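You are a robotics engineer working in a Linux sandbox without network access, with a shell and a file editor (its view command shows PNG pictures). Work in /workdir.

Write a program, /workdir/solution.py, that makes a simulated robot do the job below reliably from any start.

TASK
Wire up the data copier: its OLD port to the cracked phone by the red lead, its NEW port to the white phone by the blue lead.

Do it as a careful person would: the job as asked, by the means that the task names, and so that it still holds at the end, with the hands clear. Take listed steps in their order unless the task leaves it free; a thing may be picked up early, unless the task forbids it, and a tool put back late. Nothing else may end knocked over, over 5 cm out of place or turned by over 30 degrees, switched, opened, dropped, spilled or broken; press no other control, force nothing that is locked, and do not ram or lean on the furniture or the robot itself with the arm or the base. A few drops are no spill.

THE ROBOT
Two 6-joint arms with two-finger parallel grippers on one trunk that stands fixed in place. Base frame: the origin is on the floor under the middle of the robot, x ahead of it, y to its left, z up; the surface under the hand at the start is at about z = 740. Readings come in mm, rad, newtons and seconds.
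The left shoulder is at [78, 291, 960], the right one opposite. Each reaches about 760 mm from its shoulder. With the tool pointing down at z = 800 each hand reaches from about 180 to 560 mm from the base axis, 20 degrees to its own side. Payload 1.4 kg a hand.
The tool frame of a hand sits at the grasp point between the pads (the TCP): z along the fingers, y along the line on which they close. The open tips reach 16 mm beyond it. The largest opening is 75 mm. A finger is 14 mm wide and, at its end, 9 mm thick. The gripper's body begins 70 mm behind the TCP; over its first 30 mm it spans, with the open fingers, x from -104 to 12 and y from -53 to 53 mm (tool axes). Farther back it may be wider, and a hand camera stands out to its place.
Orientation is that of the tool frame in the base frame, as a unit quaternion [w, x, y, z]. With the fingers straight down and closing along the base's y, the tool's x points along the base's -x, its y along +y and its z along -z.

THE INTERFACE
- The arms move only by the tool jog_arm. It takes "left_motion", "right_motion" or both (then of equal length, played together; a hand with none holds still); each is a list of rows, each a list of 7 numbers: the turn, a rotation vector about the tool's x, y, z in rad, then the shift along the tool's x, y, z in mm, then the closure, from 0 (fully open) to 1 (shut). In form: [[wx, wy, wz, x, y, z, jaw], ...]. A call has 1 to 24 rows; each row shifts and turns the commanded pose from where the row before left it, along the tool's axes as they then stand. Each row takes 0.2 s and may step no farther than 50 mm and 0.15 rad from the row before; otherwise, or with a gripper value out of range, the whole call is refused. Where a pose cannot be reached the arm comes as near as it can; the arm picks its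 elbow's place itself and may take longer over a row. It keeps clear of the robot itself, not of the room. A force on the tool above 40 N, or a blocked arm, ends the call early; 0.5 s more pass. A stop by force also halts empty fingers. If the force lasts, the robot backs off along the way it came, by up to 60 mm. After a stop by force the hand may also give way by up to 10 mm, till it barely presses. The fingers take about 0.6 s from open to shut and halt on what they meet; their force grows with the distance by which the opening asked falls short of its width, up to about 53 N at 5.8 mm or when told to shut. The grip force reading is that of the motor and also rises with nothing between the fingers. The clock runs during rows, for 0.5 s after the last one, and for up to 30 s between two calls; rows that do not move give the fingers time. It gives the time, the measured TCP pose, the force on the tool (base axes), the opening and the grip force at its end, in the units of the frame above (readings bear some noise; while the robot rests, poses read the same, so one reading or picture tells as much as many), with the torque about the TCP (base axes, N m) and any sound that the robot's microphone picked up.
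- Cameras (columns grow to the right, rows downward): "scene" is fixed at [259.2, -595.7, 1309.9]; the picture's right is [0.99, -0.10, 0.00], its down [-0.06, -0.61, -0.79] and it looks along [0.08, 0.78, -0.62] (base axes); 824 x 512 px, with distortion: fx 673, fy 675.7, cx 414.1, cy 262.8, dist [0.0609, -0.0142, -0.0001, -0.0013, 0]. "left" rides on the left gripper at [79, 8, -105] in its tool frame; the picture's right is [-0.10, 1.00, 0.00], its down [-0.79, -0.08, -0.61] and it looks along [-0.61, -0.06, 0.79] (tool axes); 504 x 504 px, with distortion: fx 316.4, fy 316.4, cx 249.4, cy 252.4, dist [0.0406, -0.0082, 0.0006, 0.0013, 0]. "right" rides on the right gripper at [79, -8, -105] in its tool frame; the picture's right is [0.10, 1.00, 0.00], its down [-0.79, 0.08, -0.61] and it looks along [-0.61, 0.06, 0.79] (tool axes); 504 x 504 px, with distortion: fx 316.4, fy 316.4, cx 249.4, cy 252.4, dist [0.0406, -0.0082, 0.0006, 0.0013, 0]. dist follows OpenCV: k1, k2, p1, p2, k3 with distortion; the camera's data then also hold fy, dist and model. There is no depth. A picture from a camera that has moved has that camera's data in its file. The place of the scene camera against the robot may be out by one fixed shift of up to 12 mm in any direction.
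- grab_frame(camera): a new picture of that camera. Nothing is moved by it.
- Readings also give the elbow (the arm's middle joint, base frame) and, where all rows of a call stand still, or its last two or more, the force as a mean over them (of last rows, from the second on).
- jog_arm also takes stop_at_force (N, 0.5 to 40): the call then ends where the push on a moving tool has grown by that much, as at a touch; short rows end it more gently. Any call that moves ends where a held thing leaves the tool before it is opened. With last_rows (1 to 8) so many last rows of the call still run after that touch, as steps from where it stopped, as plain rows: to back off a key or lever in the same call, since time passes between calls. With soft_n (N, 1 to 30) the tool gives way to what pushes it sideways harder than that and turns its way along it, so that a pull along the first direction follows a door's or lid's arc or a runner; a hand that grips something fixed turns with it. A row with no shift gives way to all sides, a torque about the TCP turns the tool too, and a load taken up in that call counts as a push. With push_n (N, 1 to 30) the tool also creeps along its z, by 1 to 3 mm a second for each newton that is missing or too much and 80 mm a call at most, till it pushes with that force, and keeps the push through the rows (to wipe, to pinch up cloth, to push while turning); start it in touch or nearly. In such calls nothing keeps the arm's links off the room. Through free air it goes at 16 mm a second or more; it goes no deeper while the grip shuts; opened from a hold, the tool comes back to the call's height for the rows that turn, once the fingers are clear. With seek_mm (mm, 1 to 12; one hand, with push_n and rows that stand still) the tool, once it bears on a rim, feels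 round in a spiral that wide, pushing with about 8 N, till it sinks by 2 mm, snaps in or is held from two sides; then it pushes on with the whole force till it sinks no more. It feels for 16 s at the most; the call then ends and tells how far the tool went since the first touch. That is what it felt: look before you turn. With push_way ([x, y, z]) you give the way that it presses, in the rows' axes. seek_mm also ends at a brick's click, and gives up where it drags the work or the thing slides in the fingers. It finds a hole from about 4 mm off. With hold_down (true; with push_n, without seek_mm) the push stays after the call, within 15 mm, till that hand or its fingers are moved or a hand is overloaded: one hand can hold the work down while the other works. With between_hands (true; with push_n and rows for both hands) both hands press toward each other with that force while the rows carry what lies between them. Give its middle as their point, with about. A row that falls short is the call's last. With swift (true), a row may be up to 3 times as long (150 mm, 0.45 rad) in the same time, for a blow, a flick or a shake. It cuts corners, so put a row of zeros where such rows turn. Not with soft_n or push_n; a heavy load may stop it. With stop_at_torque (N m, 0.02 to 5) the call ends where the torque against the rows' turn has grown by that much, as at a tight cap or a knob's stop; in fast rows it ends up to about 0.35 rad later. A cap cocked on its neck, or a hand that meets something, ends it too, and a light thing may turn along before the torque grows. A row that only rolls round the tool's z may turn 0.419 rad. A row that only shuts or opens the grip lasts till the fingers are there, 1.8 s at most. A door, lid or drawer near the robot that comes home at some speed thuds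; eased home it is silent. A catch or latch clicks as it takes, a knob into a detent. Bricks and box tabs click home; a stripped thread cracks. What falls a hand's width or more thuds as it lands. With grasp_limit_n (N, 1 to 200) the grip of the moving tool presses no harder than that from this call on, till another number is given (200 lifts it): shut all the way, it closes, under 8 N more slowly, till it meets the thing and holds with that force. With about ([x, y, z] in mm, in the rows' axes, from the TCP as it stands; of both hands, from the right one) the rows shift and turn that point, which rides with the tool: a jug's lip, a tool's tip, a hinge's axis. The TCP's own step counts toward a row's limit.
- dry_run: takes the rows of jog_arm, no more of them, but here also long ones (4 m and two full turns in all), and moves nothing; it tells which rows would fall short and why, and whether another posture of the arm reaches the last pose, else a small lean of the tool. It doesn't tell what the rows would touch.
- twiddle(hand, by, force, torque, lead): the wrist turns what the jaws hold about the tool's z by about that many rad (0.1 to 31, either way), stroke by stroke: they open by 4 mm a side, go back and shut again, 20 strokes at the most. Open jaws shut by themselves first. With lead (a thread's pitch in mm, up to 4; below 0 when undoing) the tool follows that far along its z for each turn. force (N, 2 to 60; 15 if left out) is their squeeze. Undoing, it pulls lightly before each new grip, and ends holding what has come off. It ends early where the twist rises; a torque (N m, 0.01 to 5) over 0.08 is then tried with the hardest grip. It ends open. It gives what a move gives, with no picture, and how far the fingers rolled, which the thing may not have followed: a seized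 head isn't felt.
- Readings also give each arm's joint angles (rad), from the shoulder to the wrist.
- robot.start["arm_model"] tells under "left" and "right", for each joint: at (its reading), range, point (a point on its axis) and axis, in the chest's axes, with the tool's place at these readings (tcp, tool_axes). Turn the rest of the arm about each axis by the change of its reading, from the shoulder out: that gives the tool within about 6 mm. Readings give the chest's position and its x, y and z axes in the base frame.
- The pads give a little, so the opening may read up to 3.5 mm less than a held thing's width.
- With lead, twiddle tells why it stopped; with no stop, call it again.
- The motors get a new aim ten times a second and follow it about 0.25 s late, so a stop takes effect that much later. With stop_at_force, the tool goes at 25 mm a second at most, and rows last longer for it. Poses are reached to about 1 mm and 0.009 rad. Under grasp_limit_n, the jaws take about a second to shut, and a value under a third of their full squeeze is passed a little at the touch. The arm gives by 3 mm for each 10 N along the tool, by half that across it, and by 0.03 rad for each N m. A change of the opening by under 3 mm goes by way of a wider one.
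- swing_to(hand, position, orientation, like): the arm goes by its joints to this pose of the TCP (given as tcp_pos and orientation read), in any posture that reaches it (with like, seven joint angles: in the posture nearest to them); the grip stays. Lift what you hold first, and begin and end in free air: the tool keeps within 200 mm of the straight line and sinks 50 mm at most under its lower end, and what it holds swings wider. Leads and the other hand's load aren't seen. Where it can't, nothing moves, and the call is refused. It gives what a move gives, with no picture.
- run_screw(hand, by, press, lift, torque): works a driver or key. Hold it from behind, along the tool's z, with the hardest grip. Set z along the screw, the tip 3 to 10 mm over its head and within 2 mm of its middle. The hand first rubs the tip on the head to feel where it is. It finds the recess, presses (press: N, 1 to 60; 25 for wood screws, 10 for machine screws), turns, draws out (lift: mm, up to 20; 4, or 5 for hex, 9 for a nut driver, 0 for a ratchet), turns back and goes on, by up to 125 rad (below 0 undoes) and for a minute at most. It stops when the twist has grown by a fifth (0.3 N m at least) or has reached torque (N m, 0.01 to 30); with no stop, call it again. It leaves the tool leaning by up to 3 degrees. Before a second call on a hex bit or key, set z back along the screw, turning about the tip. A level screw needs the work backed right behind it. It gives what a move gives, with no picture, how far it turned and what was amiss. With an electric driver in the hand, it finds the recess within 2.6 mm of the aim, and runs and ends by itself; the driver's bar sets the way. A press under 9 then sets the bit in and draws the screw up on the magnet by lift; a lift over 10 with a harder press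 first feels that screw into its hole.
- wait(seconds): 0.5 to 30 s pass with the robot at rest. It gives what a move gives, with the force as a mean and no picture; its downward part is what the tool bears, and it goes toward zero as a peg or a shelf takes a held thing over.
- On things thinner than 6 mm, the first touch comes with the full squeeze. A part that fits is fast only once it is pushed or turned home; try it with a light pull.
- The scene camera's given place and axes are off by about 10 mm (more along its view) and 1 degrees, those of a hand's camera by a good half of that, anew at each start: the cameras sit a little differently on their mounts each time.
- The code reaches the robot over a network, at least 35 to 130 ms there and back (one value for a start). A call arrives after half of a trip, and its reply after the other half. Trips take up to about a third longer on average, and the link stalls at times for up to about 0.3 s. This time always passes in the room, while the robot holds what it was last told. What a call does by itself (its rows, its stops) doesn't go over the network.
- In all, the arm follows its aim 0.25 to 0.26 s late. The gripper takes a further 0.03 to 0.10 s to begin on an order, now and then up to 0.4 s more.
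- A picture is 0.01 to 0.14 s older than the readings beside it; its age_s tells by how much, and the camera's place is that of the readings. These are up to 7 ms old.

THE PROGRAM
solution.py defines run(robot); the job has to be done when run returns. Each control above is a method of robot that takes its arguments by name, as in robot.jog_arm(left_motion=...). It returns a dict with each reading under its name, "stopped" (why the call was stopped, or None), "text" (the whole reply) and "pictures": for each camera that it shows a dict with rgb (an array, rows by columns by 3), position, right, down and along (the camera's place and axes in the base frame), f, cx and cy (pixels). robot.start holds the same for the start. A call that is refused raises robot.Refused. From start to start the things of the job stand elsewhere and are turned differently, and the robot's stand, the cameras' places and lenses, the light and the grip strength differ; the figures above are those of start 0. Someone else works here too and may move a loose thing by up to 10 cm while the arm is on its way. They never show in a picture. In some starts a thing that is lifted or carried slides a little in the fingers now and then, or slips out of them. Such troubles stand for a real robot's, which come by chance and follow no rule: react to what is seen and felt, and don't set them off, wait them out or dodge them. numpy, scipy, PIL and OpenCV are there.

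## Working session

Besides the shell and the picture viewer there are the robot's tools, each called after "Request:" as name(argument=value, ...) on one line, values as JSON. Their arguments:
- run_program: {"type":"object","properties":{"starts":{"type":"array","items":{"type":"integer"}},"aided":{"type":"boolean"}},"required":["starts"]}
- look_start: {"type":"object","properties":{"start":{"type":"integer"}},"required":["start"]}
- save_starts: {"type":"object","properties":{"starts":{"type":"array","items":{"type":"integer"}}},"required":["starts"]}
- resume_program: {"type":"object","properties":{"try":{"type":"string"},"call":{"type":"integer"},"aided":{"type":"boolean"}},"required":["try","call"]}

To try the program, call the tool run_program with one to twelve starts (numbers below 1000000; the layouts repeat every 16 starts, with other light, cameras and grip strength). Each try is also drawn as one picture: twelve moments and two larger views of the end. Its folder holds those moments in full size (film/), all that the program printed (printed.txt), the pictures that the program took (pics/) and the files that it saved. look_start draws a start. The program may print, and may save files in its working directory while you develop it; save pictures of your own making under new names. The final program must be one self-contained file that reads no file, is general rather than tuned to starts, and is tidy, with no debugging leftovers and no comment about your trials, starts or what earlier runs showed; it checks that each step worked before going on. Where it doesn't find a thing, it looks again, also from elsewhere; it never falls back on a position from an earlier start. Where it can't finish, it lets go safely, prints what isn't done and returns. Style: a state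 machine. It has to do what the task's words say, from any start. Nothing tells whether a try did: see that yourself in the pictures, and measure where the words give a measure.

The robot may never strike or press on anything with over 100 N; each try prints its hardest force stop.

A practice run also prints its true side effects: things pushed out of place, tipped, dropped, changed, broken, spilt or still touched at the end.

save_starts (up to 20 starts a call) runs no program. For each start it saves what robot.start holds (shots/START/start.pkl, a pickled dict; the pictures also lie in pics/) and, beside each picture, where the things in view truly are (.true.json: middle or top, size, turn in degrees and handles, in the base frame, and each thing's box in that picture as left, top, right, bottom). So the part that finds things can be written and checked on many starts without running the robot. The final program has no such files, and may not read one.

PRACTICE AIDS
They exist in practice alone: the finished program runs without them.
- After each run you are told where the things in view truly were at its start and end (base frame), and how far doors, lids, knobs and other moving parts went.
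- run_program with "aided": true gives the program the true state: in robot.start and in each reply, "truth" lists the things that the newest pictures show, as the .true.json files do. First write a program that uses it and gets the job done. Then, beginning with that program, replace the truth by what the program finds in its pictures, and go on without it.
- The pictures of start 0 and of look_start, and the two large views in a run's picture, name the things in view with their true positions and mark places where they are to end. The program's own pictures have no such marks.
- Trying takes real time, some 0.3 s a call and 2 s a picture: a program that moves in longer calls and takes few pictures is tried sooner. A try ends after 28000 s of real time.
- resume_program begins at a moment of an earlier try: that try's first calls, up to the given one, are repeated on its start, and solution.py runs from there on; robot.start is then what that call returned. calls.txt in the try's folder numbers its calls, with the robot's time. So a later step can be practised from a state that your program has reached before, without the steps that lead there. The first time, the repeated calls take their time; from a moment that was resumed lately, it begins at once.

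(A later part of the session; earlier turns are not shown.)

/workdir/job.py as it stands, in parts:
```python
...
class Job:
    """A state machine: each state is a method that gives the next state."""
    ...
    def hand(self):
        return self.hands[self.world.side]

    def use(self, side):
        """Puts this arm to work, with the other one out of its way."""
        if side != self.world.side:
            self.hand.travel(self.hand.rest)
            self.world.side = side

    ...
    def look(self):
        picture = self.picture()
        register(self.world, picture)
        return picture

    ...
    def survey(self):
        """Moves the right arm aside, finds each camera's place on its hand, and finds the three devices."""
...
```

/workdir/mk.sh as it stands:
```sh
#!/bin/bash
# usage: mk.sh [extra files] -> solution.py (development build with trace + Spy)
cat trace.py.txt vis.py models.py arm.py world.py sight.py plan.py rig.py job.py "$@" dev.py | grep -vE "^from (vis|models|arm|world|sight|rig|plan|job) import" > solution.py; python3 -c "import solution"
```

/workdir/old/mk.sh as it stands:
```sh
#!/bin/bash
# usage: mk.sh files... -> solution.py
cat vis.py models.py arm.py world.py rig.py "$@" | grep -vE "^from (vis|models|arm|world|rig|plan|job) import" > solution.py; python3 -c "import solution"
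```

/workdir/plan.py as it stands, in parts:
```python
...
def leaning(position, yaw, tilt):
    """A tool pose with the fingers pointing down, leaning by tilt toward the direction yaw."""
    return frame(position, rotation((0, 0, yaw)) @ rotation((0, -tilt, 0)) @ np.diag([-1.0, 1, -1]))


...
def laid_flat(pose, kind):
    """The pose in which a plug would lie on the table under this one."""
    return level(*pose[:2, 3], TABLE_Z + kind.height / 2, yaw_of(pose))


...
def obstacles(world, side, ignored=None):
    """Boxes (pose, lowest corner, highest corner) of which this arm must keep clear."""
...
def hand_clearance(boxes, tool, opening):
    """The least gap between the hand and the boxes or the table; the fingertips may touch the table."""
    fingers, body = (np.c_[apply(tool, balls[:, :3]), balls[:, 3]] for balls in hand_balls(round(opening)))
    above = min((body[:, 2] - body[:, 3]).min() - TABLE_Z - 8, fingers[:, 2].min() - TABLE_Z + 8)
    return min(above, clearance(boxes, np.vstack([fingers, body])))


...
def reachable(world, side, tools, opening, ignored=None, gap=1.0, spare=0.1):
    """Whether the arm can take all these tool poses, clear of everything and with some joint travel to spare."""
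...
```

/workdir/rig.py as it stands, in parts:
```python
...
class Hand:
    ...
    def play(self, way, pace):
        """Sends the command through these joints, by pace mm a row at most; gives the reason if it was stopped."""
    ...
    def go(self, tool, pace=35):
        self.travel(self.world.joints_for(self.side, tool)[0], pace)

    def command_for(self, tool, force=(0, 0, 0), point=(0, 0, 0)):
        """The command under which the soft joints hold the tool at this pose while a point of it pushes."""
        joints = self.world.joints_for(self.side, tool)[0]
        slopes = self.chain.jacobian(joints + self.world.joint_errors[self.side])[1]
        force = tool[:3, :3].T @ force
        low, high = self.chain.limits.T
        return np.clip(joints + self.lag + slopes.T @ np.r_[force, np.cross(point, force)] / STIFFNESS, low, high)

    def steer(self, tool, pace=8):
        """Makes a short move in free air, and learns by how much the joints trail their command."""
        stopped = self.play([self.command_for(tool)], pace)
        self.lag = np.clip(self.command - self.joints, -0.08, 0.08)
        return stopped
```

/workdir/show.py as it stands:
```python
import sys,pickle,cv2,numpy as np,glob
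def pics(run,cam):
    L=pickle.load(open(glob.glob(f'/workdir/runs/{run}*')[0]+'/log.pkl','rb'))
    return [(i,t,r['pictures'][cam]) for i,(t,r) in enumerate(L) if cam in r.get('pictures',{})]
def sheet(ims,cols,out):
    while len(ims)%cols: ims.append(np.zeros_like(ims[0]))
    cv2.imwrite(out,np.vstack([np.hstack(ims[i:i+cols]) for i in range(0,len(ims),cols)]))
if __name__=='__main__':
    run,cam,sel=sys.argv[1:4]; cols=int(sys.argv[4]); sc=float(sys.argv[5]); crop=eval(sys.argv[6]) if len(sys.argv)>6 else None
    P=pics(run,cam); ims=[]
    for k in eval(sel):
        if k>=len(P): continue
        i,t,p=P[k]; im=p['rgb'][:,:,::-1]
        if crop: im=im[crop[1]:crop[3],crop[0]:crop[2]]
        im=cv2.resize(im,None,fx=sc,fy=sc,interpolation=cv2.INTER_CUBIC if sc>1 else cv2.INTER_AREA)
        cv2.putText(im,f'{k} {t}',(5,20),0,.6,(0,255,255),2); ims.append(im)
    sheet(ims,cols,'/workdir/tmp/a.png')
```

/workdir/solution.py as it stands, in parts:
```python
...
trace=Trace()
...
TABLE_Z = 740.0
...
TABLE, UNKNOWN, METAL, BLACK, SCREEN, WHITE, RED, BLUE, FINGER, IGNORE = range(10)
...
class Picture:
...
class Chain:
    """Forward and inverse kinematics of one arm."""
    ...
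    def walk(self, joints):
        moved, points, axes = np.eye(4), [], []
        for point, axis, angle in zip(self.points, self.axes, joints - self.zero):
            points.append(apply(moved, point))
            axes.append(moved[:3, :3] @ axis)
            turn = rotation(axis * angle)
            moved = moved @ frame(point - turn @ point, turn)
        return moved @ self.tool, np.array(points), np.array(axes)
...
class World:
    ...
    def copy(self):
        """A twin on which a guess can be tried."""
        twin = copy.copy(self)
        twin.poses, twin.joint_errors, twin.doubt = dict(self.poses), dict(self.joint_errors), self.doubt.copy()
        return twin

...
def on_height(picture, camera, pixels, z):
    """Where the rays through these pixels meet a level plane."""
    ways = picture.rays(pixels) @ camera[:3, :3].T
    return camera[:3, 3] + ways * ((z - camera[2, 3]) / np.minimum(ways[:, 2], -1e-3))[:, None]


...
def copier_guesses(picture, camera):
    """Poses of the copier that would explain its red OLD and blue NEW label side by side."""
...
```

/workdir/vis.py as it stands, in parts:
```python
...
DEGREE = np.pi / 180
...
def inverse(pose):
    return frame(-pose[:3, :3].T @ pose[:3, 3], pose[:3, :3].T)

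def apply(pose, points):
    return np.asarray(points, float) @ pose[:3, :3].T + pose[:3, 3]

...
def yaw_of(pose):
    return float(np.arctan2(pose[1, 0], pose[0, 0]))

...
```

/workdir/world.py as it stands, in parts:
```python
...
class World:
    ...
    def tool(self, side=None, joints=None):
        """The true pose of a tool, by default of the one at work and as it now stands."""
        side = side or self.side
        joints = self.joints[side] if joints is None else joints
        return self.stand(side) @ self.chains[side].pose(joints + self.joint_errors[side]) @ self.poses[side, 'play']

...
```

View /workdir/runs/014_start14/film.png

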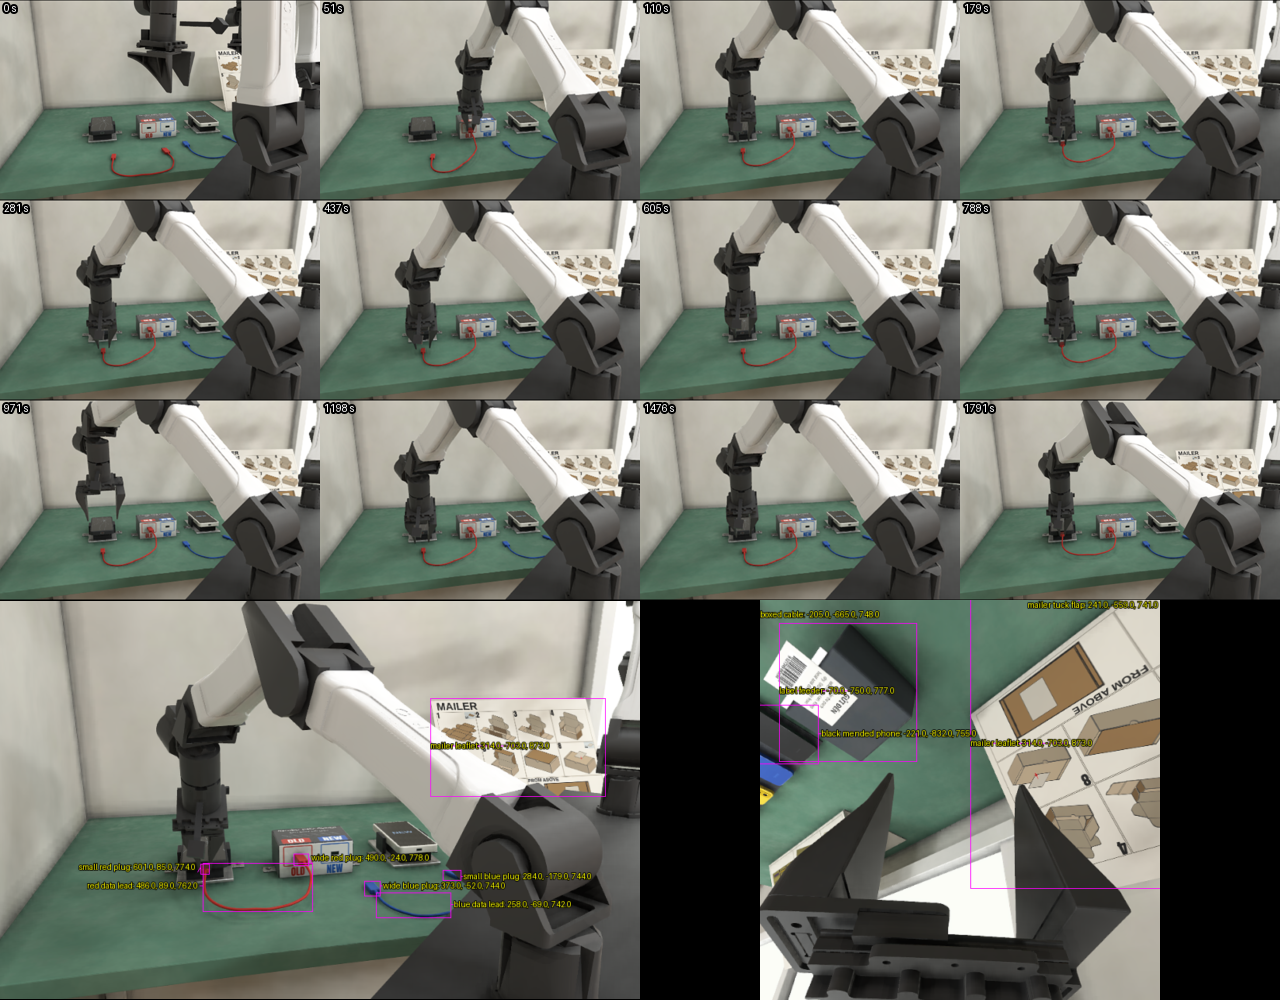

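```bash
cd /workdir && python3 - <<'E'
import pickle,numpy as np
from solution import *
np.set_printoptions(precision=3,suppress=True,linewidth=200)
L=pickle.load(open('/workdir/runs/014_start14/log.pkl','rb'))
c=Chain(L[0][1],'left')
print(c.points,c.axes,c.zero,c.limits)
for i in range(1383,1401):
    n,r=L[i]
    if n=='jog_arm':
        q=np.array(r['left_joint angles'])[c.live];T,P,A=c.walk(q)
        print(i,q,T[:3,3],r['left_tcp_pos'],np.linalg.norm(P[3]-P[1]),P[3],r['left_elbow'],P[2])
E
```

```text
[[  59.8  299.9  918.6]
 [  77.6  290.7  959.5]
 [ 116.1  270.8 1219.9]
 [ 340.2  154.9 1219.8]
 [ 375.1  136.9 1145.7]
 [ 339.9  154.9 1110.5]] [[ 0.     0.    -1.   ]
 [ 0.459  0.888  0.   ]
 [ 0.459  0.888  0.   ]
 [ 0.459  0.888  0.   ]
 [ 0.888 -0.459 -0.002]
 [ 0.004  0.003  1.   ]] [0.477 0.165 1.646 1.332 1.566 0.478] [[-2.583  3.019]
 [-1.536  2.059]
 [ 0.035  3.054]
 [-1.536  1.536]
 [ 0.035  3.107]
 [-2.059  2.059]]
1383 [ 0.33   1.148  0.742  0.869  1.36  -0.419] [588.474 100.574 810.006] [588.2, 100.5, 809.8] 500.11541354736306 [ 544.42   133.892 1047.971] [306.8, 212.5, 1068.0] [ 306.49   215.423 1067.861]
1385 [ 0.332  1.171  0.744  0.852  1.36  -0.417] [587.962  99.472 797.75 ] [588.5, 100.6, 797.9] 499.98702638865564 [ 545.839  132.319 1036.125] [311.9, 215.1, 1063.2] [ 308.616  214.138 1062.296]
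1387 [ 0.33   1.173  0.791  0.796  1.367 -0.419] [589.117 101.585 785.253] [589.6, 101.8, 785.4] 496.82636279570517 [ 544.869  133.738 1023.379] [308.8, 215.5, 1058.9] [ 308.981  214.57  1061.809]
1389 [ 0.333  1.21   0.731  0.831  1.368 -0.417] [590.005  99.577 781.303] [589.3, 101.0, 782.3] 500.81260513568 [ 548.561  130.834 1020.052] [312.2, 214.7, 1052.7] [ 312.144  212.64  1052.738]
1391 [ 0.333  1.237  0.667  0.866  1.368 -0.415] [593.668  98.227 783.98 ] [592.7, 97.6, 784.5] 504.56803520285325 [ 551.836  129.702 1022.627] [317.1, 211.2, 1047.0] [ 314.437  211.847 1046.036]
1393 [ 0.337  1.264  0.613  0.878  1.363 -0.408] [598.335  93.    784.864] [598.5, 92.7, 786.2] 507.3351917034248 [ 553.78   126.814 1022.653] [314.7, 208.2, 1038.4] [ 316.202  210.087 1039.272]
1395 [ 0.335  1.222  0.707  0.803  1.349 -0.405] [598.433  91.599 783.823] [599.6, 92.3, 784.4] 502.28116741953954 [ 549.615  129.372 1020.086] [313.6, 214.0, 1050.1] [ 313.009  211.774 1049.767]
1397 [ 0.34   1.29   0.567  0.883  1.354 -0.403] [602.494  87.898 784.313] [601.4, 87.4, 784.2] 509.4009305747052 [ 555.399  124.576 1021.123] [318.8, 208.6, 1034.9] [ 317.807  208.655 1032.703]
1399 [ 0.344  1.344  0.443  0.927  1.365 -0.403] [611.666  84.08  789.545] [611.5, 82.8, 790.3] 513.6253477765151 [ 558.247  121.322 1024.983] [320.3, 206.8, 1018.3] [ 320.811  206.416 1018.907]
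```

```bash
cd /workdir
cat > x2.py <<'E'
def run(robot):
    self=Job(robot);self.survey();w=self.world;hand=self.hand
    C=w.poses['copier'];yaw=yaw_of(C);hand.jaw=1-15/75
    for tilt in (28,5):
        for z in (66,60,54,48,42,34,26):
            def pose(x): return leaning(apply(w.poses['copier'],(x,0,z)),yaw,tilt*DEGREE)
            # first contact after the model
            x=0
            while hand_clearance(obstacles(w,'left')[2:3],pose(x),15)<0 and x>-90:x-=1
            hand.go(pose(x-22));self.look();hand.steer(pose(x-16));self.look()
            for k,F in enumerate((4,7)):
                xx=x-2 if k==0 else apply(inverse(w.poses['copier']),w.tool()[:3,3])[0]+1
                hand.play([hand.command_for(pose(xx),F*C[:3,0])],8);self.look()
                e=apply(inverse(w.tool())@w.poses['copier'],(0,0,59.9))
                trace('edge',tilt,z,F,'model x',x,'tcp',apply(inverse(w.poses['copier']),w.tool()[:3,3]),'in tool',e,trace.fit)
            hand.play([hand.command_for(pose(x-20))],10)
E
./mk.sh x2.py
```

```text
(no output)
```

Request:
run_program(starts=[9], aided=true)

```text
start 9: the program ran to its end; ended at 164 s after 132 calls; force stops 0; side effects: none; picture: runs/015_start9/film.png
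truly, at the start (base frame, mm): red data lead middle [449.0, 81.0, 742.0]; wide red plug middle [516.0, -14.0, 744.0], turned -93.0 degrees; small red plug middle [546.0, 138.0, 744.0], turned -111.0 degrees; blue data lead middle [259.0, -77.0, 742.0]; wide blue plug middle [360.0, -20.0, 744.0], turned -112.0 degrees; small blue plug middle [323.0, -170.0, 744.0], turned -94.0 degrees; mailer left inner wall middle [199.0, -303.0, 741.0], turned to 0.0 degrees (shut 90.0, open 0.0); mailer left wall top middle [174.0, -328.0, 741.0], turned to 0.0 degrees (shut 90.0, open 0.0); mailer left outer wall middle [149.0, -353.0, 741.0], turned to -0.0 degrees (shut 90.0, open 0.0)
truly, at the end (base frame, mm): red data lead middle [449.0, 81.0, 742.0]; wide red plug middle [516.0, -14.0, 744.0], turned -93.0 degrees; blue data lead middle [259.0, -77.0, 742.0]; wide blue plug middle [360.0, -20.0, 744.0], turned -112.0 degrees; small blue plug middle [323.0, -170.0, 744.0], turned -94.0 degrees; mailer right lid wing middle [103.0, -649.0, 741.0], turned to 0.0 degrees (shut 90.0, open 0.0); mailer right back ear middle [34.0, -592.0, 741.0], turned to 0.0 degrees (shut 90.0, open 0.0); mailer lid middle [181.0, -570.0, 741.0], turned to -0.0 degrees (shut 90.0, open 0.0); label feeder middle [-70.0, -821.0, 777.0], turned -135.0 degrees; mailer leaflet middle [314.0, -773.0, 873.0], turned -135.0 degrees; mailer left inner wall middle [199.0, -303.0, 741.0], turned to 0.0 degrees (shut 90.0, open 0.0); mailer tuck flap middle [240.0, -630.0, 741.0], turned to -0.0 degrees (shut 90.0, open 0.0); mailer right inner wall middle [-86.0, -588.0, 741.0], turned to 0.0 degrees (shut 90.0, open 0.0); mailer left wall top middle [174.0, -328.0, 741.0], turned to 0.0 degrees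 (shut 90.0, open 0.0); wrapped phone middle [-180.0, -633.0, 748.0], turned -133.0 degrees; boxed cable middle [-205.0, -735.0, 748.0], turned -132.0 degrees
truly, parts that move: mailer left inner wall turns from 90 (shut) to 0 (open) degrees: 0 at the start, 0 to 0 on the way, 0 at the end; mailer left wall top turns from 90 (shut) to 0 (open) degrees: 0 at the start, 0 to 0 on the way, 0 at the end; mailer left outer wall turns from 90 (shut) to 0 (open) degrees: -0 at the start, -0 to -0 on the way, -0 at the end; mailer lid turns from 90 (shut) to 0 (open) degrees: -0 at the start, -0 to -0 on the way, -0 at the end; mailer tuck flap turns from 90 (shut) to 0 (open) degrees: -0 at the start, -0 to -0 on the way, -0 at the end; mailer left lid wing turns from 90 (shut) to 0 (open) degrees: 0 at the start, 0 to 0 on the way, 0 at the end; mailer right lid wing turns from 90 (shut) to 0 (open) degrees: 0 at the start, 0 to 0 on the way, 0 at the end; mailer right back ear turns from 90 (shut) to 0 (open) degrees: 0 at the start, 0 to 0 on the way, 0 at the end
```

```bash
cd /workdir && grep -E "edge|!!" runs/015_start9/dev.txt | cut -c1-170
```

```text
c12 p5 edge 28 66 4 model x -13 tcp [ 6.4 -1.  83.1] in tool [18.3  1.1 15.7] (8, 1507, 0.89)
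c14 p6 edge 28 66 7 model x -13 tcp [39.1 -1.9 91.3] in tool [50.1  2.7  0.1] (15, 1654, 0.77)
c21 p9 edge 28 60 4 model x -14 tcp [-13.3   0.   68.6] in tool [-7.6 -0.3 14. ] (6, 1301, 0.88)
c23 p10 edge 28 60 7 model x -14 tcp [-13.1   0.   68.8] in tool [-7.5 -0.2 13.9] (6, 1295, 0.88)
c30 p13 edge 28 54 4 model x -16 tcp [-13.4   0.5  64. ] in tool [-9.7 -0.7 10. ] (6, 1272, 0.89)
c32 p14 edge 28 54 7 model x -16 tcp [-13.    0.6  64.3] in tool [-9.5 -0.7  9.9] (6, 1286, 0.88)
c39 p17 edge 28 48 4 model x -16 tcp [-13.4  -0.3  58.3] in tool [-12.5   0.1   5. ] (6, 1242, 0.88)
c41 p18 edge 28 48 7 model x -16 tcp [-13.2  -0.2  58.6] in tool [-12.2   0.1   5. ] (6, 1246, 0.88)
c48 p21 edge 28 42 4 model x -18 tcp [-30.2   0.   47. ] in tool [-32.8  -0.4   1.5] (6, 1053, 0.88)
c50 p22 edge 28 42 7 model x -18 tcp [-29.8   0.1  45.8] in tool [-32.9  -0.5   1.5] (6, 1057, 0.87)
c57 p25 edge 28 34 4 model x -19 tcp [-30.3   0.6  34.4] in tool [-38.3  -1.   -9.9] (6, 905, 0.85)
c59 p26 edge 28 34 7 model x -19 tcp [-30.    0.7  33.4] in tool [-38.8  -1.   -9.7] (6, 873, 0.87)
c66 p29 edge 28 26 4 model x -20 tcp [-40.7   1.   23.4] in tool [-52.   -0.8 -16.9] (6, 608, 0.86)
c68 p30 edge 28 26 7 model x -20 tcp [-38.4   1.   20.7] in tool [-52.3  -0.9 -16.7] (6, 620, 0.84)
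c75 p33 edge 5 66 4 model x -12 tcp [-60.7   2.2  60.8] in tool [-58.6  -4.2  15.3] (6, 738, 0.86)
c77 p34 edge 5 66 7 model x -12 tcp [-49.7   2.   71.3] in tool [-44.4  -3.5  25. ] (6, 1025, 0.88)
c84 p37 edge 5 60 4 model x -17 tcp [-59.8   0.6  61.7] in tool [-57.6  -2.4  16.1] (6, 754, 0.86)
c86 p38 edge 5 60 7 model x -17 tcp [-49.3   0.5  69.8] in tool [-44.3  -2.   23.6] (6, 1023, 0.89)
c93 p41 edge 5 54 4 model x -19 tcp [-64.1   0.7  48. ] in tool [-65.1  -2.8   2.3] (6, 586, 0.85)
c95 p42 edge 5 54 7 model x -19 tcp [-54.9   0.8  56.1] in tool [-53.9  -2.4  10.7] (6, 775, 0.85)
c102 p45 edge 5 48 4 model x -24 tcp [-59.4   2.2  50.4] in tool [-59.9  -4.2   4.8] (6, 654, 0.83)
c104 p46 edge 5 48 7 model x -24 tcp [-45.4   2.   58.2] in tool [-43.8  -3.5  11.8] (6, 992, 0.88)
c111 p49 edge 5 42 4 model x -26 tcp [-61.8   0.3  40.4] in tool [-64.5  -2.6  -5.5] (6, 543, 0.85)
c113 p50 edge 5 42 7 model x -26 tcp [-50.    2.   45.6] in tool [-51.9  -3.8   0.2] (6, 736, 0.84)
c120 p53 edge 5 34 4 model x -33 tcp [-70.4   0.1  24.1] in tool [-75.7  -2.6 -22.4] (6, 276, 0.79)
c122 p54 edge 5 34 7 model x -33 tcp [-56.5   0.3  33. ] in tool [-61.2  -2.1 -12.6] (6, 516, 0.86)
c129 p57 edge 5 26 4 model x -36 tcp [-66.9  -0.4  17.9] in tool [-73.8  -2.  -28.1] (6, 240, 0.78)
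c131 p58 edge 5 26 7 model x -36 tcp [-48.6   1.3  30.5] in tool [-54.6  -3.1 -15.5] (6, 564, 0.82)
```

```bash
cd /workdir
cat > x2.py <<'E'
def run(robot):
    self=Job(robot);self.survey();w=self.world;self.use('right');hand=self.hand
    C=w.poses['copier'];yaw=yaw_of(C);hand.jaw=1-13/75
    for d,z0 in ((16,64),(27,64),(36,56),(44,56),(50,56),(57,52),(66,48),(80,48),(95,48)):
        def pose(z): return leaning(apply(w.poses['copier'],(-d,0,z)),yaw,2*DEGREE)
        if not reachable(w,'right',[pose(90)],13):trace('no',d);continue
        hand.go(pose(90));self.look();hand.steer(pose(z0+14));self.look()
        for z in range(z0+8,8,-5):
            hand.play([hand.command_for(pose(z))],8)
            if (inverse(w.poses['copier'])@w.tool())[2,3]>z+9:break
        self.look()
        e=apply(inverse(w.tool())@w.poses['copier'],(0,0,59.9))
        trace('edge',d,z,'tcp',apply(inverse(w.poses['copier']),w.tool()[:3,3]),'in tool',e,trace.fit,np.array(robot.last['right_contact_force']))
        hand.play([hand.command_for(pose(90))],15)
E
./mk.sh x2.py
```

```text
(no output)
```

Request:
run_program(starts=[13], aided=true)

```text
start 13: the program ran to its end; ended at 215 s after 156 calls; force stops 0; side effects: none; picture: runs/016_start13/film.png
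truly, at the start (base frame, mm): red data lead middle [471.0, 98.0, 742.0]; wide red plug middle [462.0, -18.0, 744.0], turned -133.0 degrees; small red plug middle [582.0, 80.0, 744.0], turned -151.0 degrees; blue data lead middle [247.0, -48.0, 742.0]; wide blue plug middle [362.0, -61.0, 744.0], turned -148.0 degrees; small blue plug middle [243.0, -160.0, 744.0], turned -130.0 degrees; mailer left inner wall middle [129.0, -303.0, 741.0], turned to 0.0 degrees (shut 90.0, open 0.0)
truly, at the end (base frame, mm): red data lead middle [471.0, 98.0, 742.0]; wide red plug middle [462.0, -18.0, 744.0], turned -133.0 degrees; small red plug middle [582.0, 80.0, 744.0], turned -151.0 degrees; blue data lead middle [247.0, -48.0, 742.0]; wide blue plug middle [362.0, -61.0, 744.0], turned -148.0 degrees; small blue plug middle [243.0, -160.0, 744.0], turned -130.0 degrees; mailer left inner wall middle [129.0, -303.0, 741.0], turned to 0.0 degrees (shut 90.0, open 0.0)
truly, parts that move: mailer left inner wall turns from 90 (shut) to 0 (open) degrees: 0 at the start, 0 to 0 on the way, 0 at the end; mailer lid turns from 90 (shut) to 0 (open) degrees: -0 at the start, -0 to -0 on the way, -0 at the end; mailer tuck flap turns from 90 (shut) to 0 (open) degrees: -0 at the start, -0 to -0 on the way, -0 at the end; mailer left lid wing turns from 90 (shut) to 0 (open) degrees: 0 at the start, 0 to 0 on the way, 0 at the end; mailer left back ear turns from 90 (shut) to 0 (open) degrees: 0 at the start, 0 to 0 on the way, 0 at the end; mailer back wall turns from 90 (shut) to 0 (open) degrees: -0 at the start, -0 to -0 on the way, -0 at the end
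```

```bash
cd /workdir && grep -E "edge|!!|no |hand|travel" runs/016_start13/dev.txt | cut -c1-170; python3 show.py 016_start13 right "[2,3,6,12,18,24]" 3 1
```

```text
c0 p0 hand right (127.49999999999999, 0.8949019607843138)
c0 p0 hand left (139.9, 0.9092208720514652)
c3 p0 travel left (1, np.float64(93.5)) err [ 1.7  1.  -1.6  0.2  0.4 -0.1]
c5 p1 travel left (1, np.float64(95.2)) err [-1.  -0.4 -0.1 -0.2  0.3 -0.2]
c7 p2 travel left (1, np.float64(87.2)) err [-2.2  1.1  0.6 -0.1  0.1 -0.2]
c9 p3 travel left (1, np.float64(89.7)) err [ 0.1 -0.6 -0.3 -0.1  0.5 -0.3]
c11 p4 travel left (1, np.float64(96.9)) err [-0.3 -2.1 -0.4 -0.1  0.2  0.4]
c13 p5 travel left (1, np.float64(97.9)) err [ 0.4 -0.6 -0.4 -0.2  0.4 -0.2]
c15 p6 travel left (1, np.float64(34.2)) err [-0.9  0.4 -3.9  0.2  0.3  0.2]
c17 p7 travel left (1, np.float64(38.7)) err [ 0.1 -1.   0.1 -0.3  0.5 -0.2]
c19 p8 travel left (1, np.float64(101.8)) err [ 1.4  2.2 -0.5 -0.2  0.5 -0.1]
c21 p9 travel left (1, np.float64(99.1)) err [ 2.   0.3 -0.4 -0.4  0.5  0.1]
c23 p10 travel left (1, np.float64(99.3)) err [ 0.5  1.5  0.4 -0.1  0.3  0.1]
c25 p11 travel left (1, np.float64(103.5)) err [ 0.7 -1.4  2.5 -0.  -0.1 -0.2]
c27 p12 travel left (1, np.float64(101.0)) err [-1.2  0.9 -0.5  0.2 -0.1  0.1]
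c29 p13 travel left (1, np.float64(100.6)) err [ 3.2  1.   0.1 -0.   0.6  0.2]
c31 p13 travel right (1, np.float64(7.4)) err [ 0.2 -0.1 -0.7 -0.1  0.  -0.2]
c40 p16 edge 16 52 tcp [-15.5  -0.7  64.7] in tool [-15.3   0.9   5.3] (7, 950, 0.84) [0.7 0.4 7.9]
c42 p16 travel right (1, np.float64(6.6)) err [-0.5 -0.5 -0.7  0.5  0.4 -0.1]
c51 p19 edge 27 52 tcp [-28.1  -2.   64.3] in tool [-27.9   2.5   5.3] (6, 807, 0.86) [-0.4 -1.9 10.1]
c53 p19 travel right (1, np.float64(13.8)) err [ 0.2 -1.4 -0.7  0.3  0.3 -0.1]
c64 p22 edge 36 34 tcp [-36.2  -1.1  46. ] in tool [-36.7   1.6 -12.6] (7, 541, 0.84) [0.  0.  7.6]
c66 p22 travel right (1, np.float64(22.7)) err [ 0.5 -0.8 -1.3  0.5  0.1 -0.2]
c77 p25 edge 44 34 tcp [-44.2   0.2  45.8] in tool [-44.7   0.4 -12.5] (7, 465, 0.82) [ 0.9 -0.8  7.7]
c79 p25 travel right (1, np.float64(25.4)) err [-0.6 -0.8 -0.4  0.4  0.1  0.1]
c94 p28 edge 50 14 tcp [-50.4   0.8  25.8] in tool [-51.4  -0.1 -32.5] (8, 173, 0.76) [-1.5 -0.8  7.1]
c96 p28 travel right (1, np.float64(33.8)) err [-0.1 -0.  -2.5  0.3  0.2 -0.2]
c110 p31 edge 57 15 tcp [-57.8  -0.4  25.6] in tool [-58.9   1.2 -32.4] (7, 131, 0.76) [ 1.  -0.3  7.8]
c112 p31 travel right (1, np.float64(34.0)) err [-0.2 -1.  -0.1  0.6  0.2  0. ]
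c125 p34 edge 66 16 tcp [-66.9  -0.6  25.9] in tool [-68.    1.5 -31.8] (7, 85, 0.73) [-2.4 -2.2 10.7]
c127 p34 travel right (1, np.float64(33.2)) err [-0.9 -1.2 -1.3  0.4  0.2 -0.1]
c140 p37 edge 80 16 tcp [-79.9   0.9  25.6] in tool [-81.    0.4 -31.7] (6, 53, 0.67) [-1.  -1.4  8.7]
c142 p37 travel right (1, np.float64(22.6)) err [-0.3 -3.  -0.9  0.4  0.3 -0. ]
c155 p40 edge 95 16 tcp [-94.    1.   25.5] in tool [-95.1   1.  -31.2] (6, 222, 0.78) [-2.4 -1.7  9.6]
```

View /workdir/tmp/a.png

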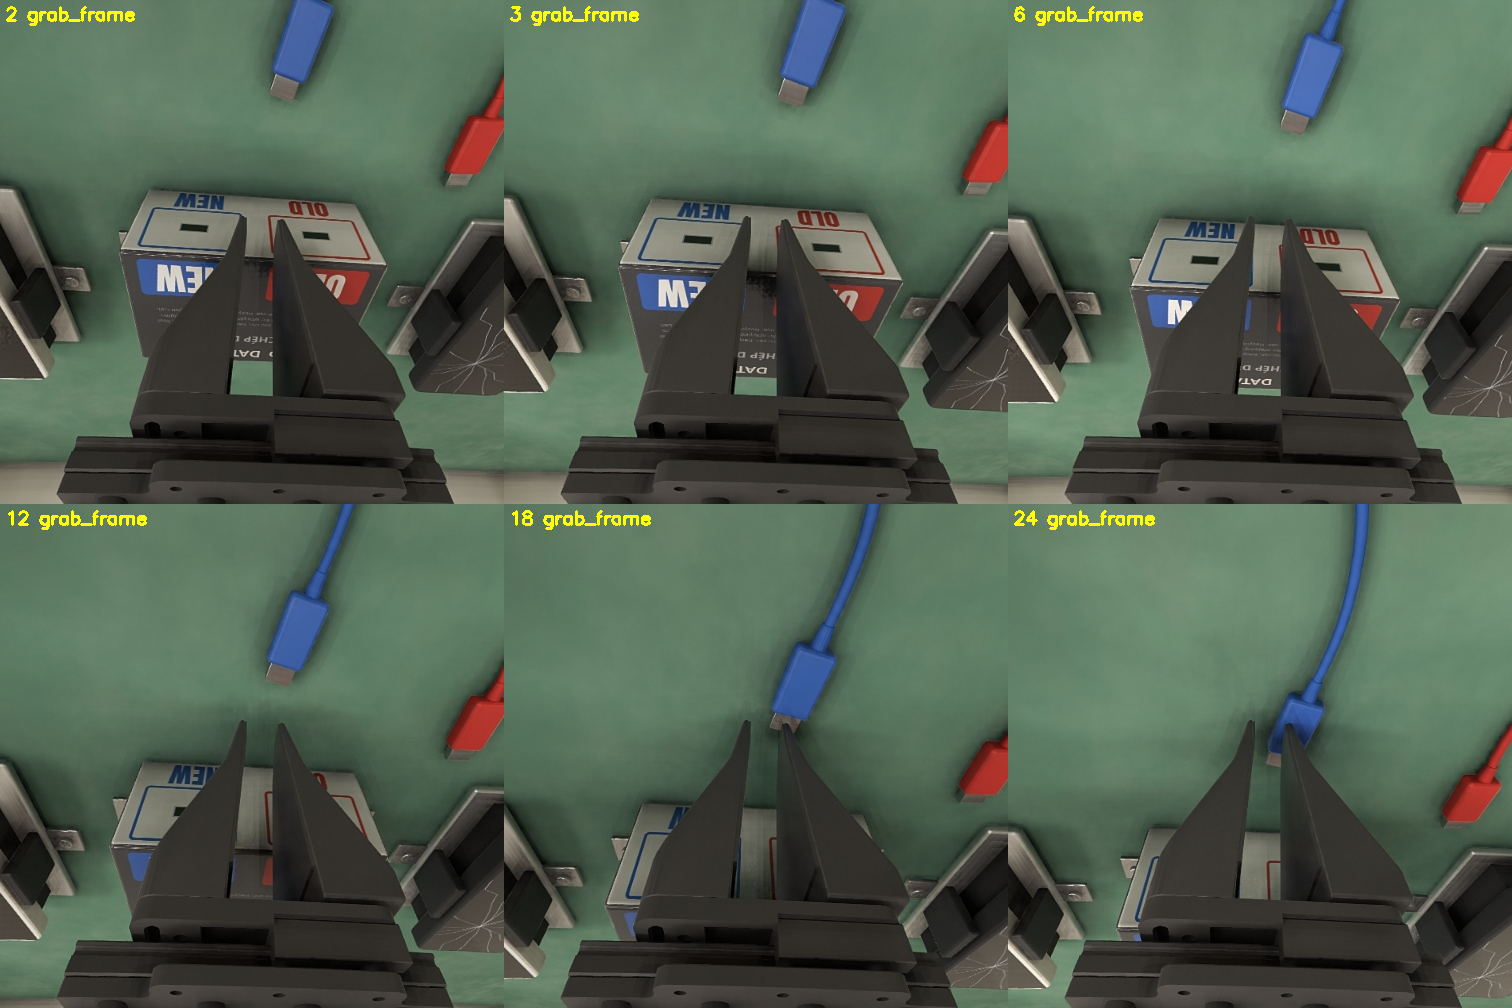

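```bash
cd /workdir
head -60 runs/016_start13/dev.txt | grep -v travel | cut -c1-150; python3 show.py 016_start13 left "range(0,12)" 4 0.8
```

```text
c0 p0 hand right (127.49999999999999, 0.8949019607843138)
c0 p0 hand left (139.9, 0.9092208720514652)
c4 p1 copier 0.0
c6 p2 copier 0.0
c8 p3 copier 0.0
c10 p4 copier 0.0
c12 p5 copier 0.0
c14 p6 copier 0.0
c16 p7 copier 0.03
c18 p8 copier 0.05
c20 p9 copier 0.0
c22 p10 copier 0.0
c24 p11 copier 0.0
c26 p12 copier 0.68
c26 p12 cracked phone 0.83 [ -0.8 184.7  -0.   -0.   -0.    0.3]
c26 p12 white phone 0.47 [ -1.5 185.5  -0.   -0.   -0.    0.1]
c28 p13 white phone 0.81 [   1.6 -187.7    0.    -0.    -0.     0.9]
c40 p16 edge 16 52 tcp [-15.5  -0.7  64.7] in tool [-15.3   0.9   5.3] (7, 950, 0.84) [0.7 0.4 7.9]
c51 p19 edge 27 52 tcp [-28.1  -2.   64.3] in tool [-27.9   2.5   5.3] (6, 807, 0.86) [-0.4 -1.9 10.1]
c64 p22 edge 36 34 tcp [-36.2  -1.1  46. ] in tool [-36.7   1.6 -12.6] (7, 541, 0.84) [0.  0.  7.6]
c77 p25 edge 44 34 tcp [-44.2   0.2  45.8] in tool [-44.7   0.4 -12.5] (7, 465, 0.82) [ 0.9 -0.8  7.7]
c94 p28 edge 50 14 tcp [-50.4   0.8  25.8] in tool [-51.4  -0.1 -32.5] (8, 173, 0.76) [-1.5 -0.8  7.1]
c110 p31 edge 57 15 tcp [-57.8  -0.4  25.6] in tool [-58.9   1.2 -32.4] (7, 131, 0.76) [ 1.  -0.3  7.8]
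c125 p34 edge 66 16 tcp [-66.9  -0.6  25.9] in tool [-68.    1.5 -31.8] (7, 85, 0.73) [-2.4 -2.2 10.7]
c140 p37 edge 80 16 tcp [-79.9   0.9  25.6] in tool [-81.    0.4 -31.7] (6, 53, 0.67) [-1.  -1.4  8.7]
c155 p40 edge 95 16 tcp [-94.    1.   25.5] in tool [-95.1   1.  -31.2] (6, 222, 0.78) [-2.4 -1.7  9.6]
c156 p40 END t 215.1 cpu 25.75
```

View /workdir/tmp/a.png

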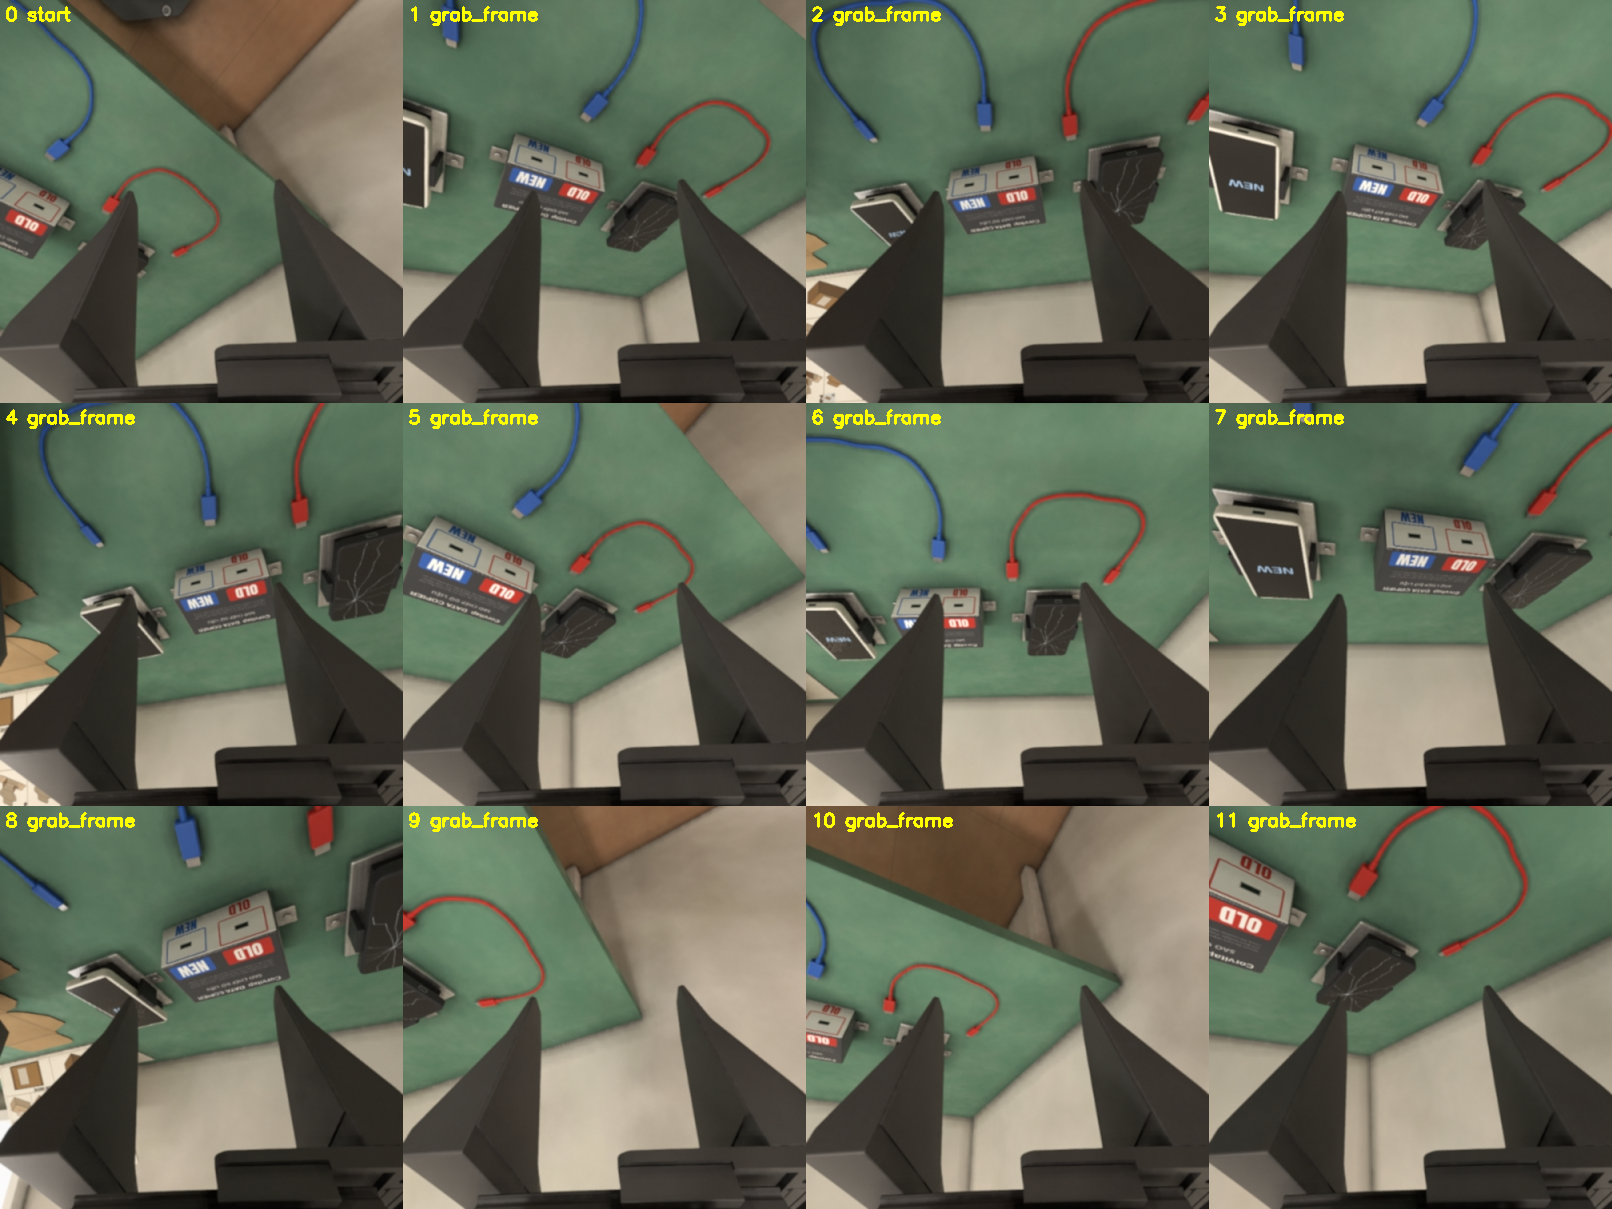

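```bash
cd /workdir && cat > t17.py <<'E'
from solution import *
import show
P=show.pics('016_start13','left');ims=[]
for k in (1,2,3,7):
    p=Picture(P[k][2]);im=p.rgb[:,:,::-1].clip(0,255).astype(np.uint8).copy()
    m=im.copy();m[p.masks[RED]]=(0,255,255);m[p.masks[BLUE]]=(255,255,0)
    ims+=[cv2.resize(a[100:320,80:380],None,fx=1.6,fy=1.6) for a in(im,m)]
    print(k,[(g[:3,3],round(yaw_of(g)*57.3)) for g in copier_guesses(p,p.told)])
    for colour, mask in p.masks.items():
        mask = cv2.morphologyEx(mask.astype(np.uint8), cv2.MORPH_CLOSE, np.ones((3, 3), np.uint8))
        for ring in cv2.findContours(mask, cv2.RETR_EXTERNAL, cv2.CHAIN_APPROX_NONE)[0]:
            middle, sides, _ = cv2.minAreaRect(on_height(p, p.told, ring[:, 0], TABLE_Z + 60)[:, :2].astype(np.float32))
            if len(ring)>12:print('   ',colour,np.array(middle),np.array(sides))
show.sheet(ims,4,'tmp/a.png')
E
python3 t17.py
```

```text
1 []
    6 [ 466.5 -149. ] [56.3 31.7]
    6 [448.   35.2] [148.4 118.7]
    7 [ 433.6 -182.5] [ 8.8 29.8]
    7 [ 400.9 -215.8] [10.8 30.3]
    7 [ 374.3 -152.8] [3.8 6.2]
    7 [ 361.9 -164.3] [5.6 4.9]
    7 [311. -48.] [ 19.7 110.7]
    7 [ 233.  -160.4] [11.5 33.4]
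2 []
    6 [ 467.6 -160.6] [ 6.2 18. ]
    6 [ 450.5 -169.4] [15.4 31.5]
    6 [ 472.2 -147.9] [36.4 31.7]
    6 [550.9  67.2] [21.1 31.4]
    6 [421.6  27.2] [ 41.6 133.9]
    7 [ 397.7 -221.3] [10.1 29.5]
    7 [ 431.4 -188.3] [ 7.8 27.7]
    7 [ 376.4 -146.8] [4.3 6.5]
    7 [276.3 -62. ] [149.5 121.2]
3 []
    6 [ 467.9 -146.5] [55.8 31.4]
    6 [443.9  32.9] [147.3 117.8]
    7 [ 435.1 -179.9] [ 9.4 29. ]
    7 [ 403.4 -213.4] [10.1 30.1]
    7 [ 371.5 -156. ] [7.  6.6]
    7 [ 360.8 -165.3] [5.9 5.2]
    7 [307.3 -49.6] [ 20.8 112.6]
    7 [ 224.9 -156.3] [11.5 50.8]
7 [(array([346. , -35.3, 740. ]), -57)]
    6 [ 472.2 -151.5] [ 5.1 19.7]
    6 [ 470.3 -145.5] [56.4 32.4]
    6 [ 399.  -116.8] [ 5.7 11.7]
    6 [389.7 -27. ] [18.9 84.7]
    7 [ 437.4 -179.7] [ 9.6 29.3]
    7 [ 405.3 -214.7] [ 9.9 31.1]
    7 [ 363.3 -154. ] [4.1 8.3]
    7 [ 351.8 -165.3] [5.7 7.8]
    7 [320.1 -71.4] [16.4 51.5]
    7 [ 235.1 -169.7] [12.3  8.4]
```

View /workdir/tmp/a.png

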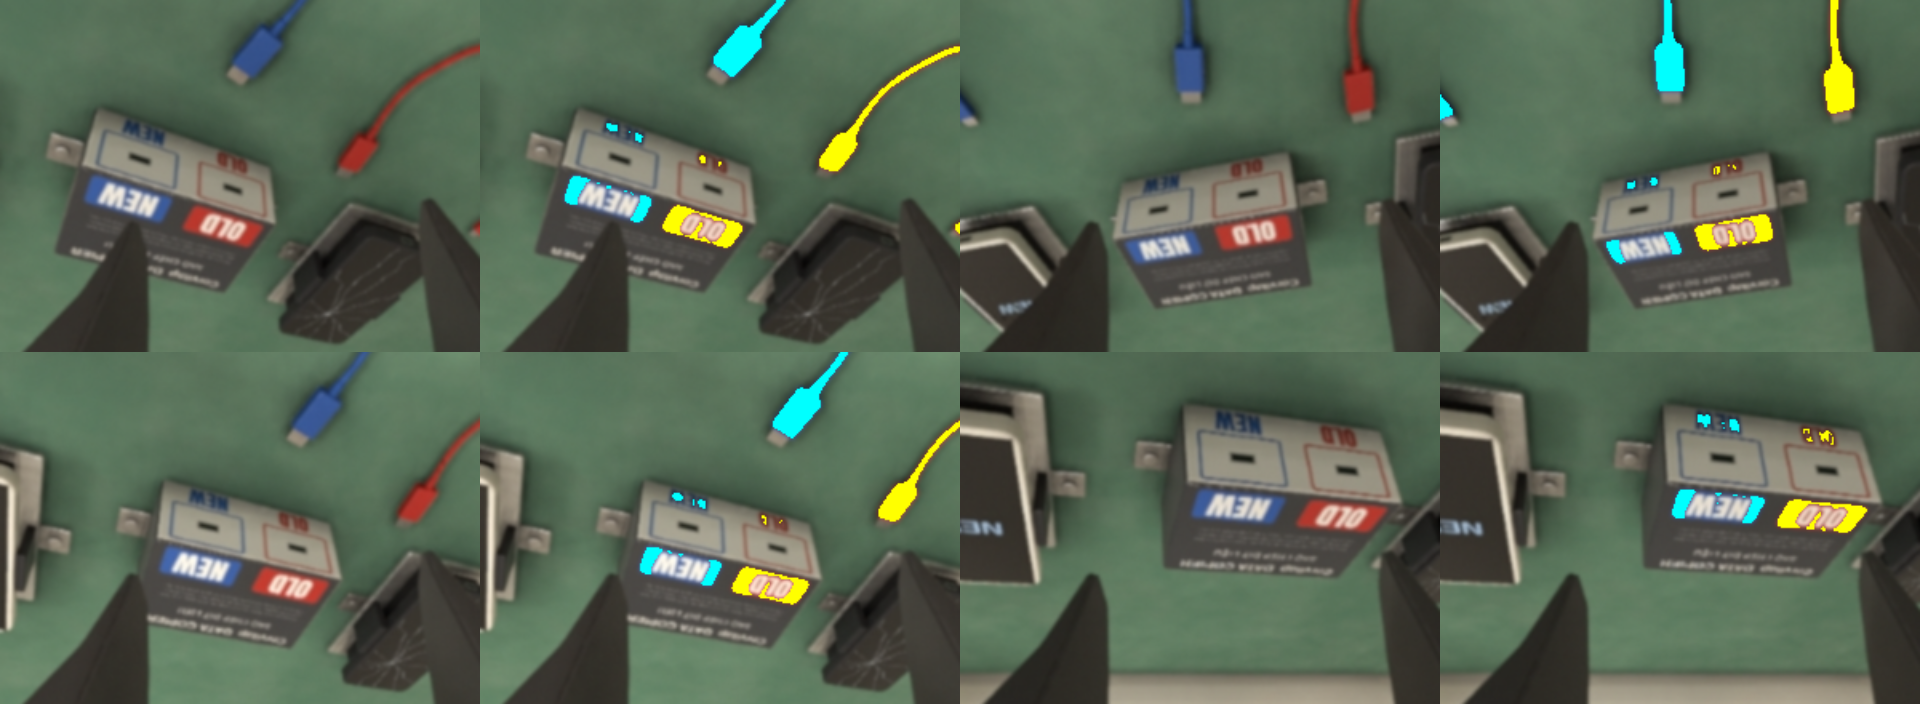

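```bash
cd /workdir && ls shots | tr '\n' ' '; ls shots/3 shots/3/pics; du -sh runs shots; df -h . | tail -1
```

```text
0 1 10 11 12 13 14 15 2 3 4 5 6 7 8 9 shots/3:
pics
start.pkl

shots/3/pics:
000_left.json
000_left.png
000_left.true.json
000_right.json
000_right.png
000_right.true.json
000_scene.json
000_scene.png
000_scene.true.json
1.4G	runs
61M	shots
/dev/vda        252G  2.9G   79G   4% /
```

Request:
save_starts(starts=[100,101,102,103,104,105,106,107,108,109,110,111,112,113,114,115,116,117,118,119])

```text
shots/100: start.pkl, pics/000_scene.true.json, pics/000_right.true.json, pics/000_left.true.json
shots/101: start.pkl, pics/000_scene.true.json, pics/000_right.true.json, pics/000_left.true.json
shots/102: start.pkl, pics/000_scene.true.json, pics/000_right.true.json, pics/000_left.true.json
shots/103: start.pkl, pics/000_scene.true.json, pics/000_right.true.json, pics/000_left.true.json
shots/104: start.pkl, pics/000_scene.true.json, pics/000_right.true.json, pics/000_left.true.json
shots/105: start.pkl, pics/000_scene.true.json, pics/000_right.true.json, pics/000_left.true.json
shots/106: start.pkl, pics/000_scene.true.json, pics/000_right.true.json, pics/000_left.true.json
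shots/107: start.pkl, pics/000_scene.true.json, pics/000_right.true.json, pics/000_left.true.json
shots/108: start.pkl, pics/000_scene.true.json, pics/000_right.true.json, pics/000_left.true.json
shots/109: start.pkl, pics/000_scene.true.json, pics/000_right.true.json, pics/000_left.true.json
shots/110: start.pkl, pics/000_scene.true.json, pics/000_right.true.json, pics/000_left.true.json
shots/111: start.pkl, pics/000_scene.true.json, pics/000_right.true.json, pics/000_left.true.json
shots/112: start.pkl, pics/000_scene.true.json, pics/000_right.true.json, pics/000_left.true.json
shots/113: start.pkl, pics/000_scene.true.json, pics/000_right.true.json, pics/000_left.true.json
shots/114: start.pkl, pics/000_scene.true.json, pics/000_right.true.json, pics/000_left.true.json
shots/115: start.pkl, pics/000_scene.true.json, pics/000_right.true.json, pics/000_left.true.json
shots/116: start.pkl, pics/000_scene.true.json, pics/000_right.true.json, pics/000_left.true.json
shots/117: start.pkl, pics/000_scene.true.json, pics/000_right.true.json, pics/000_left.true.json
shots/118: start.pkl, pics/000_scene.true.json, pics/000_right.true.json, pics/000_left.true.json
shots/119: start.pkl, pics/000_scene.true.json, pics/000_right.true.json, pics/000_left.true.json
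```

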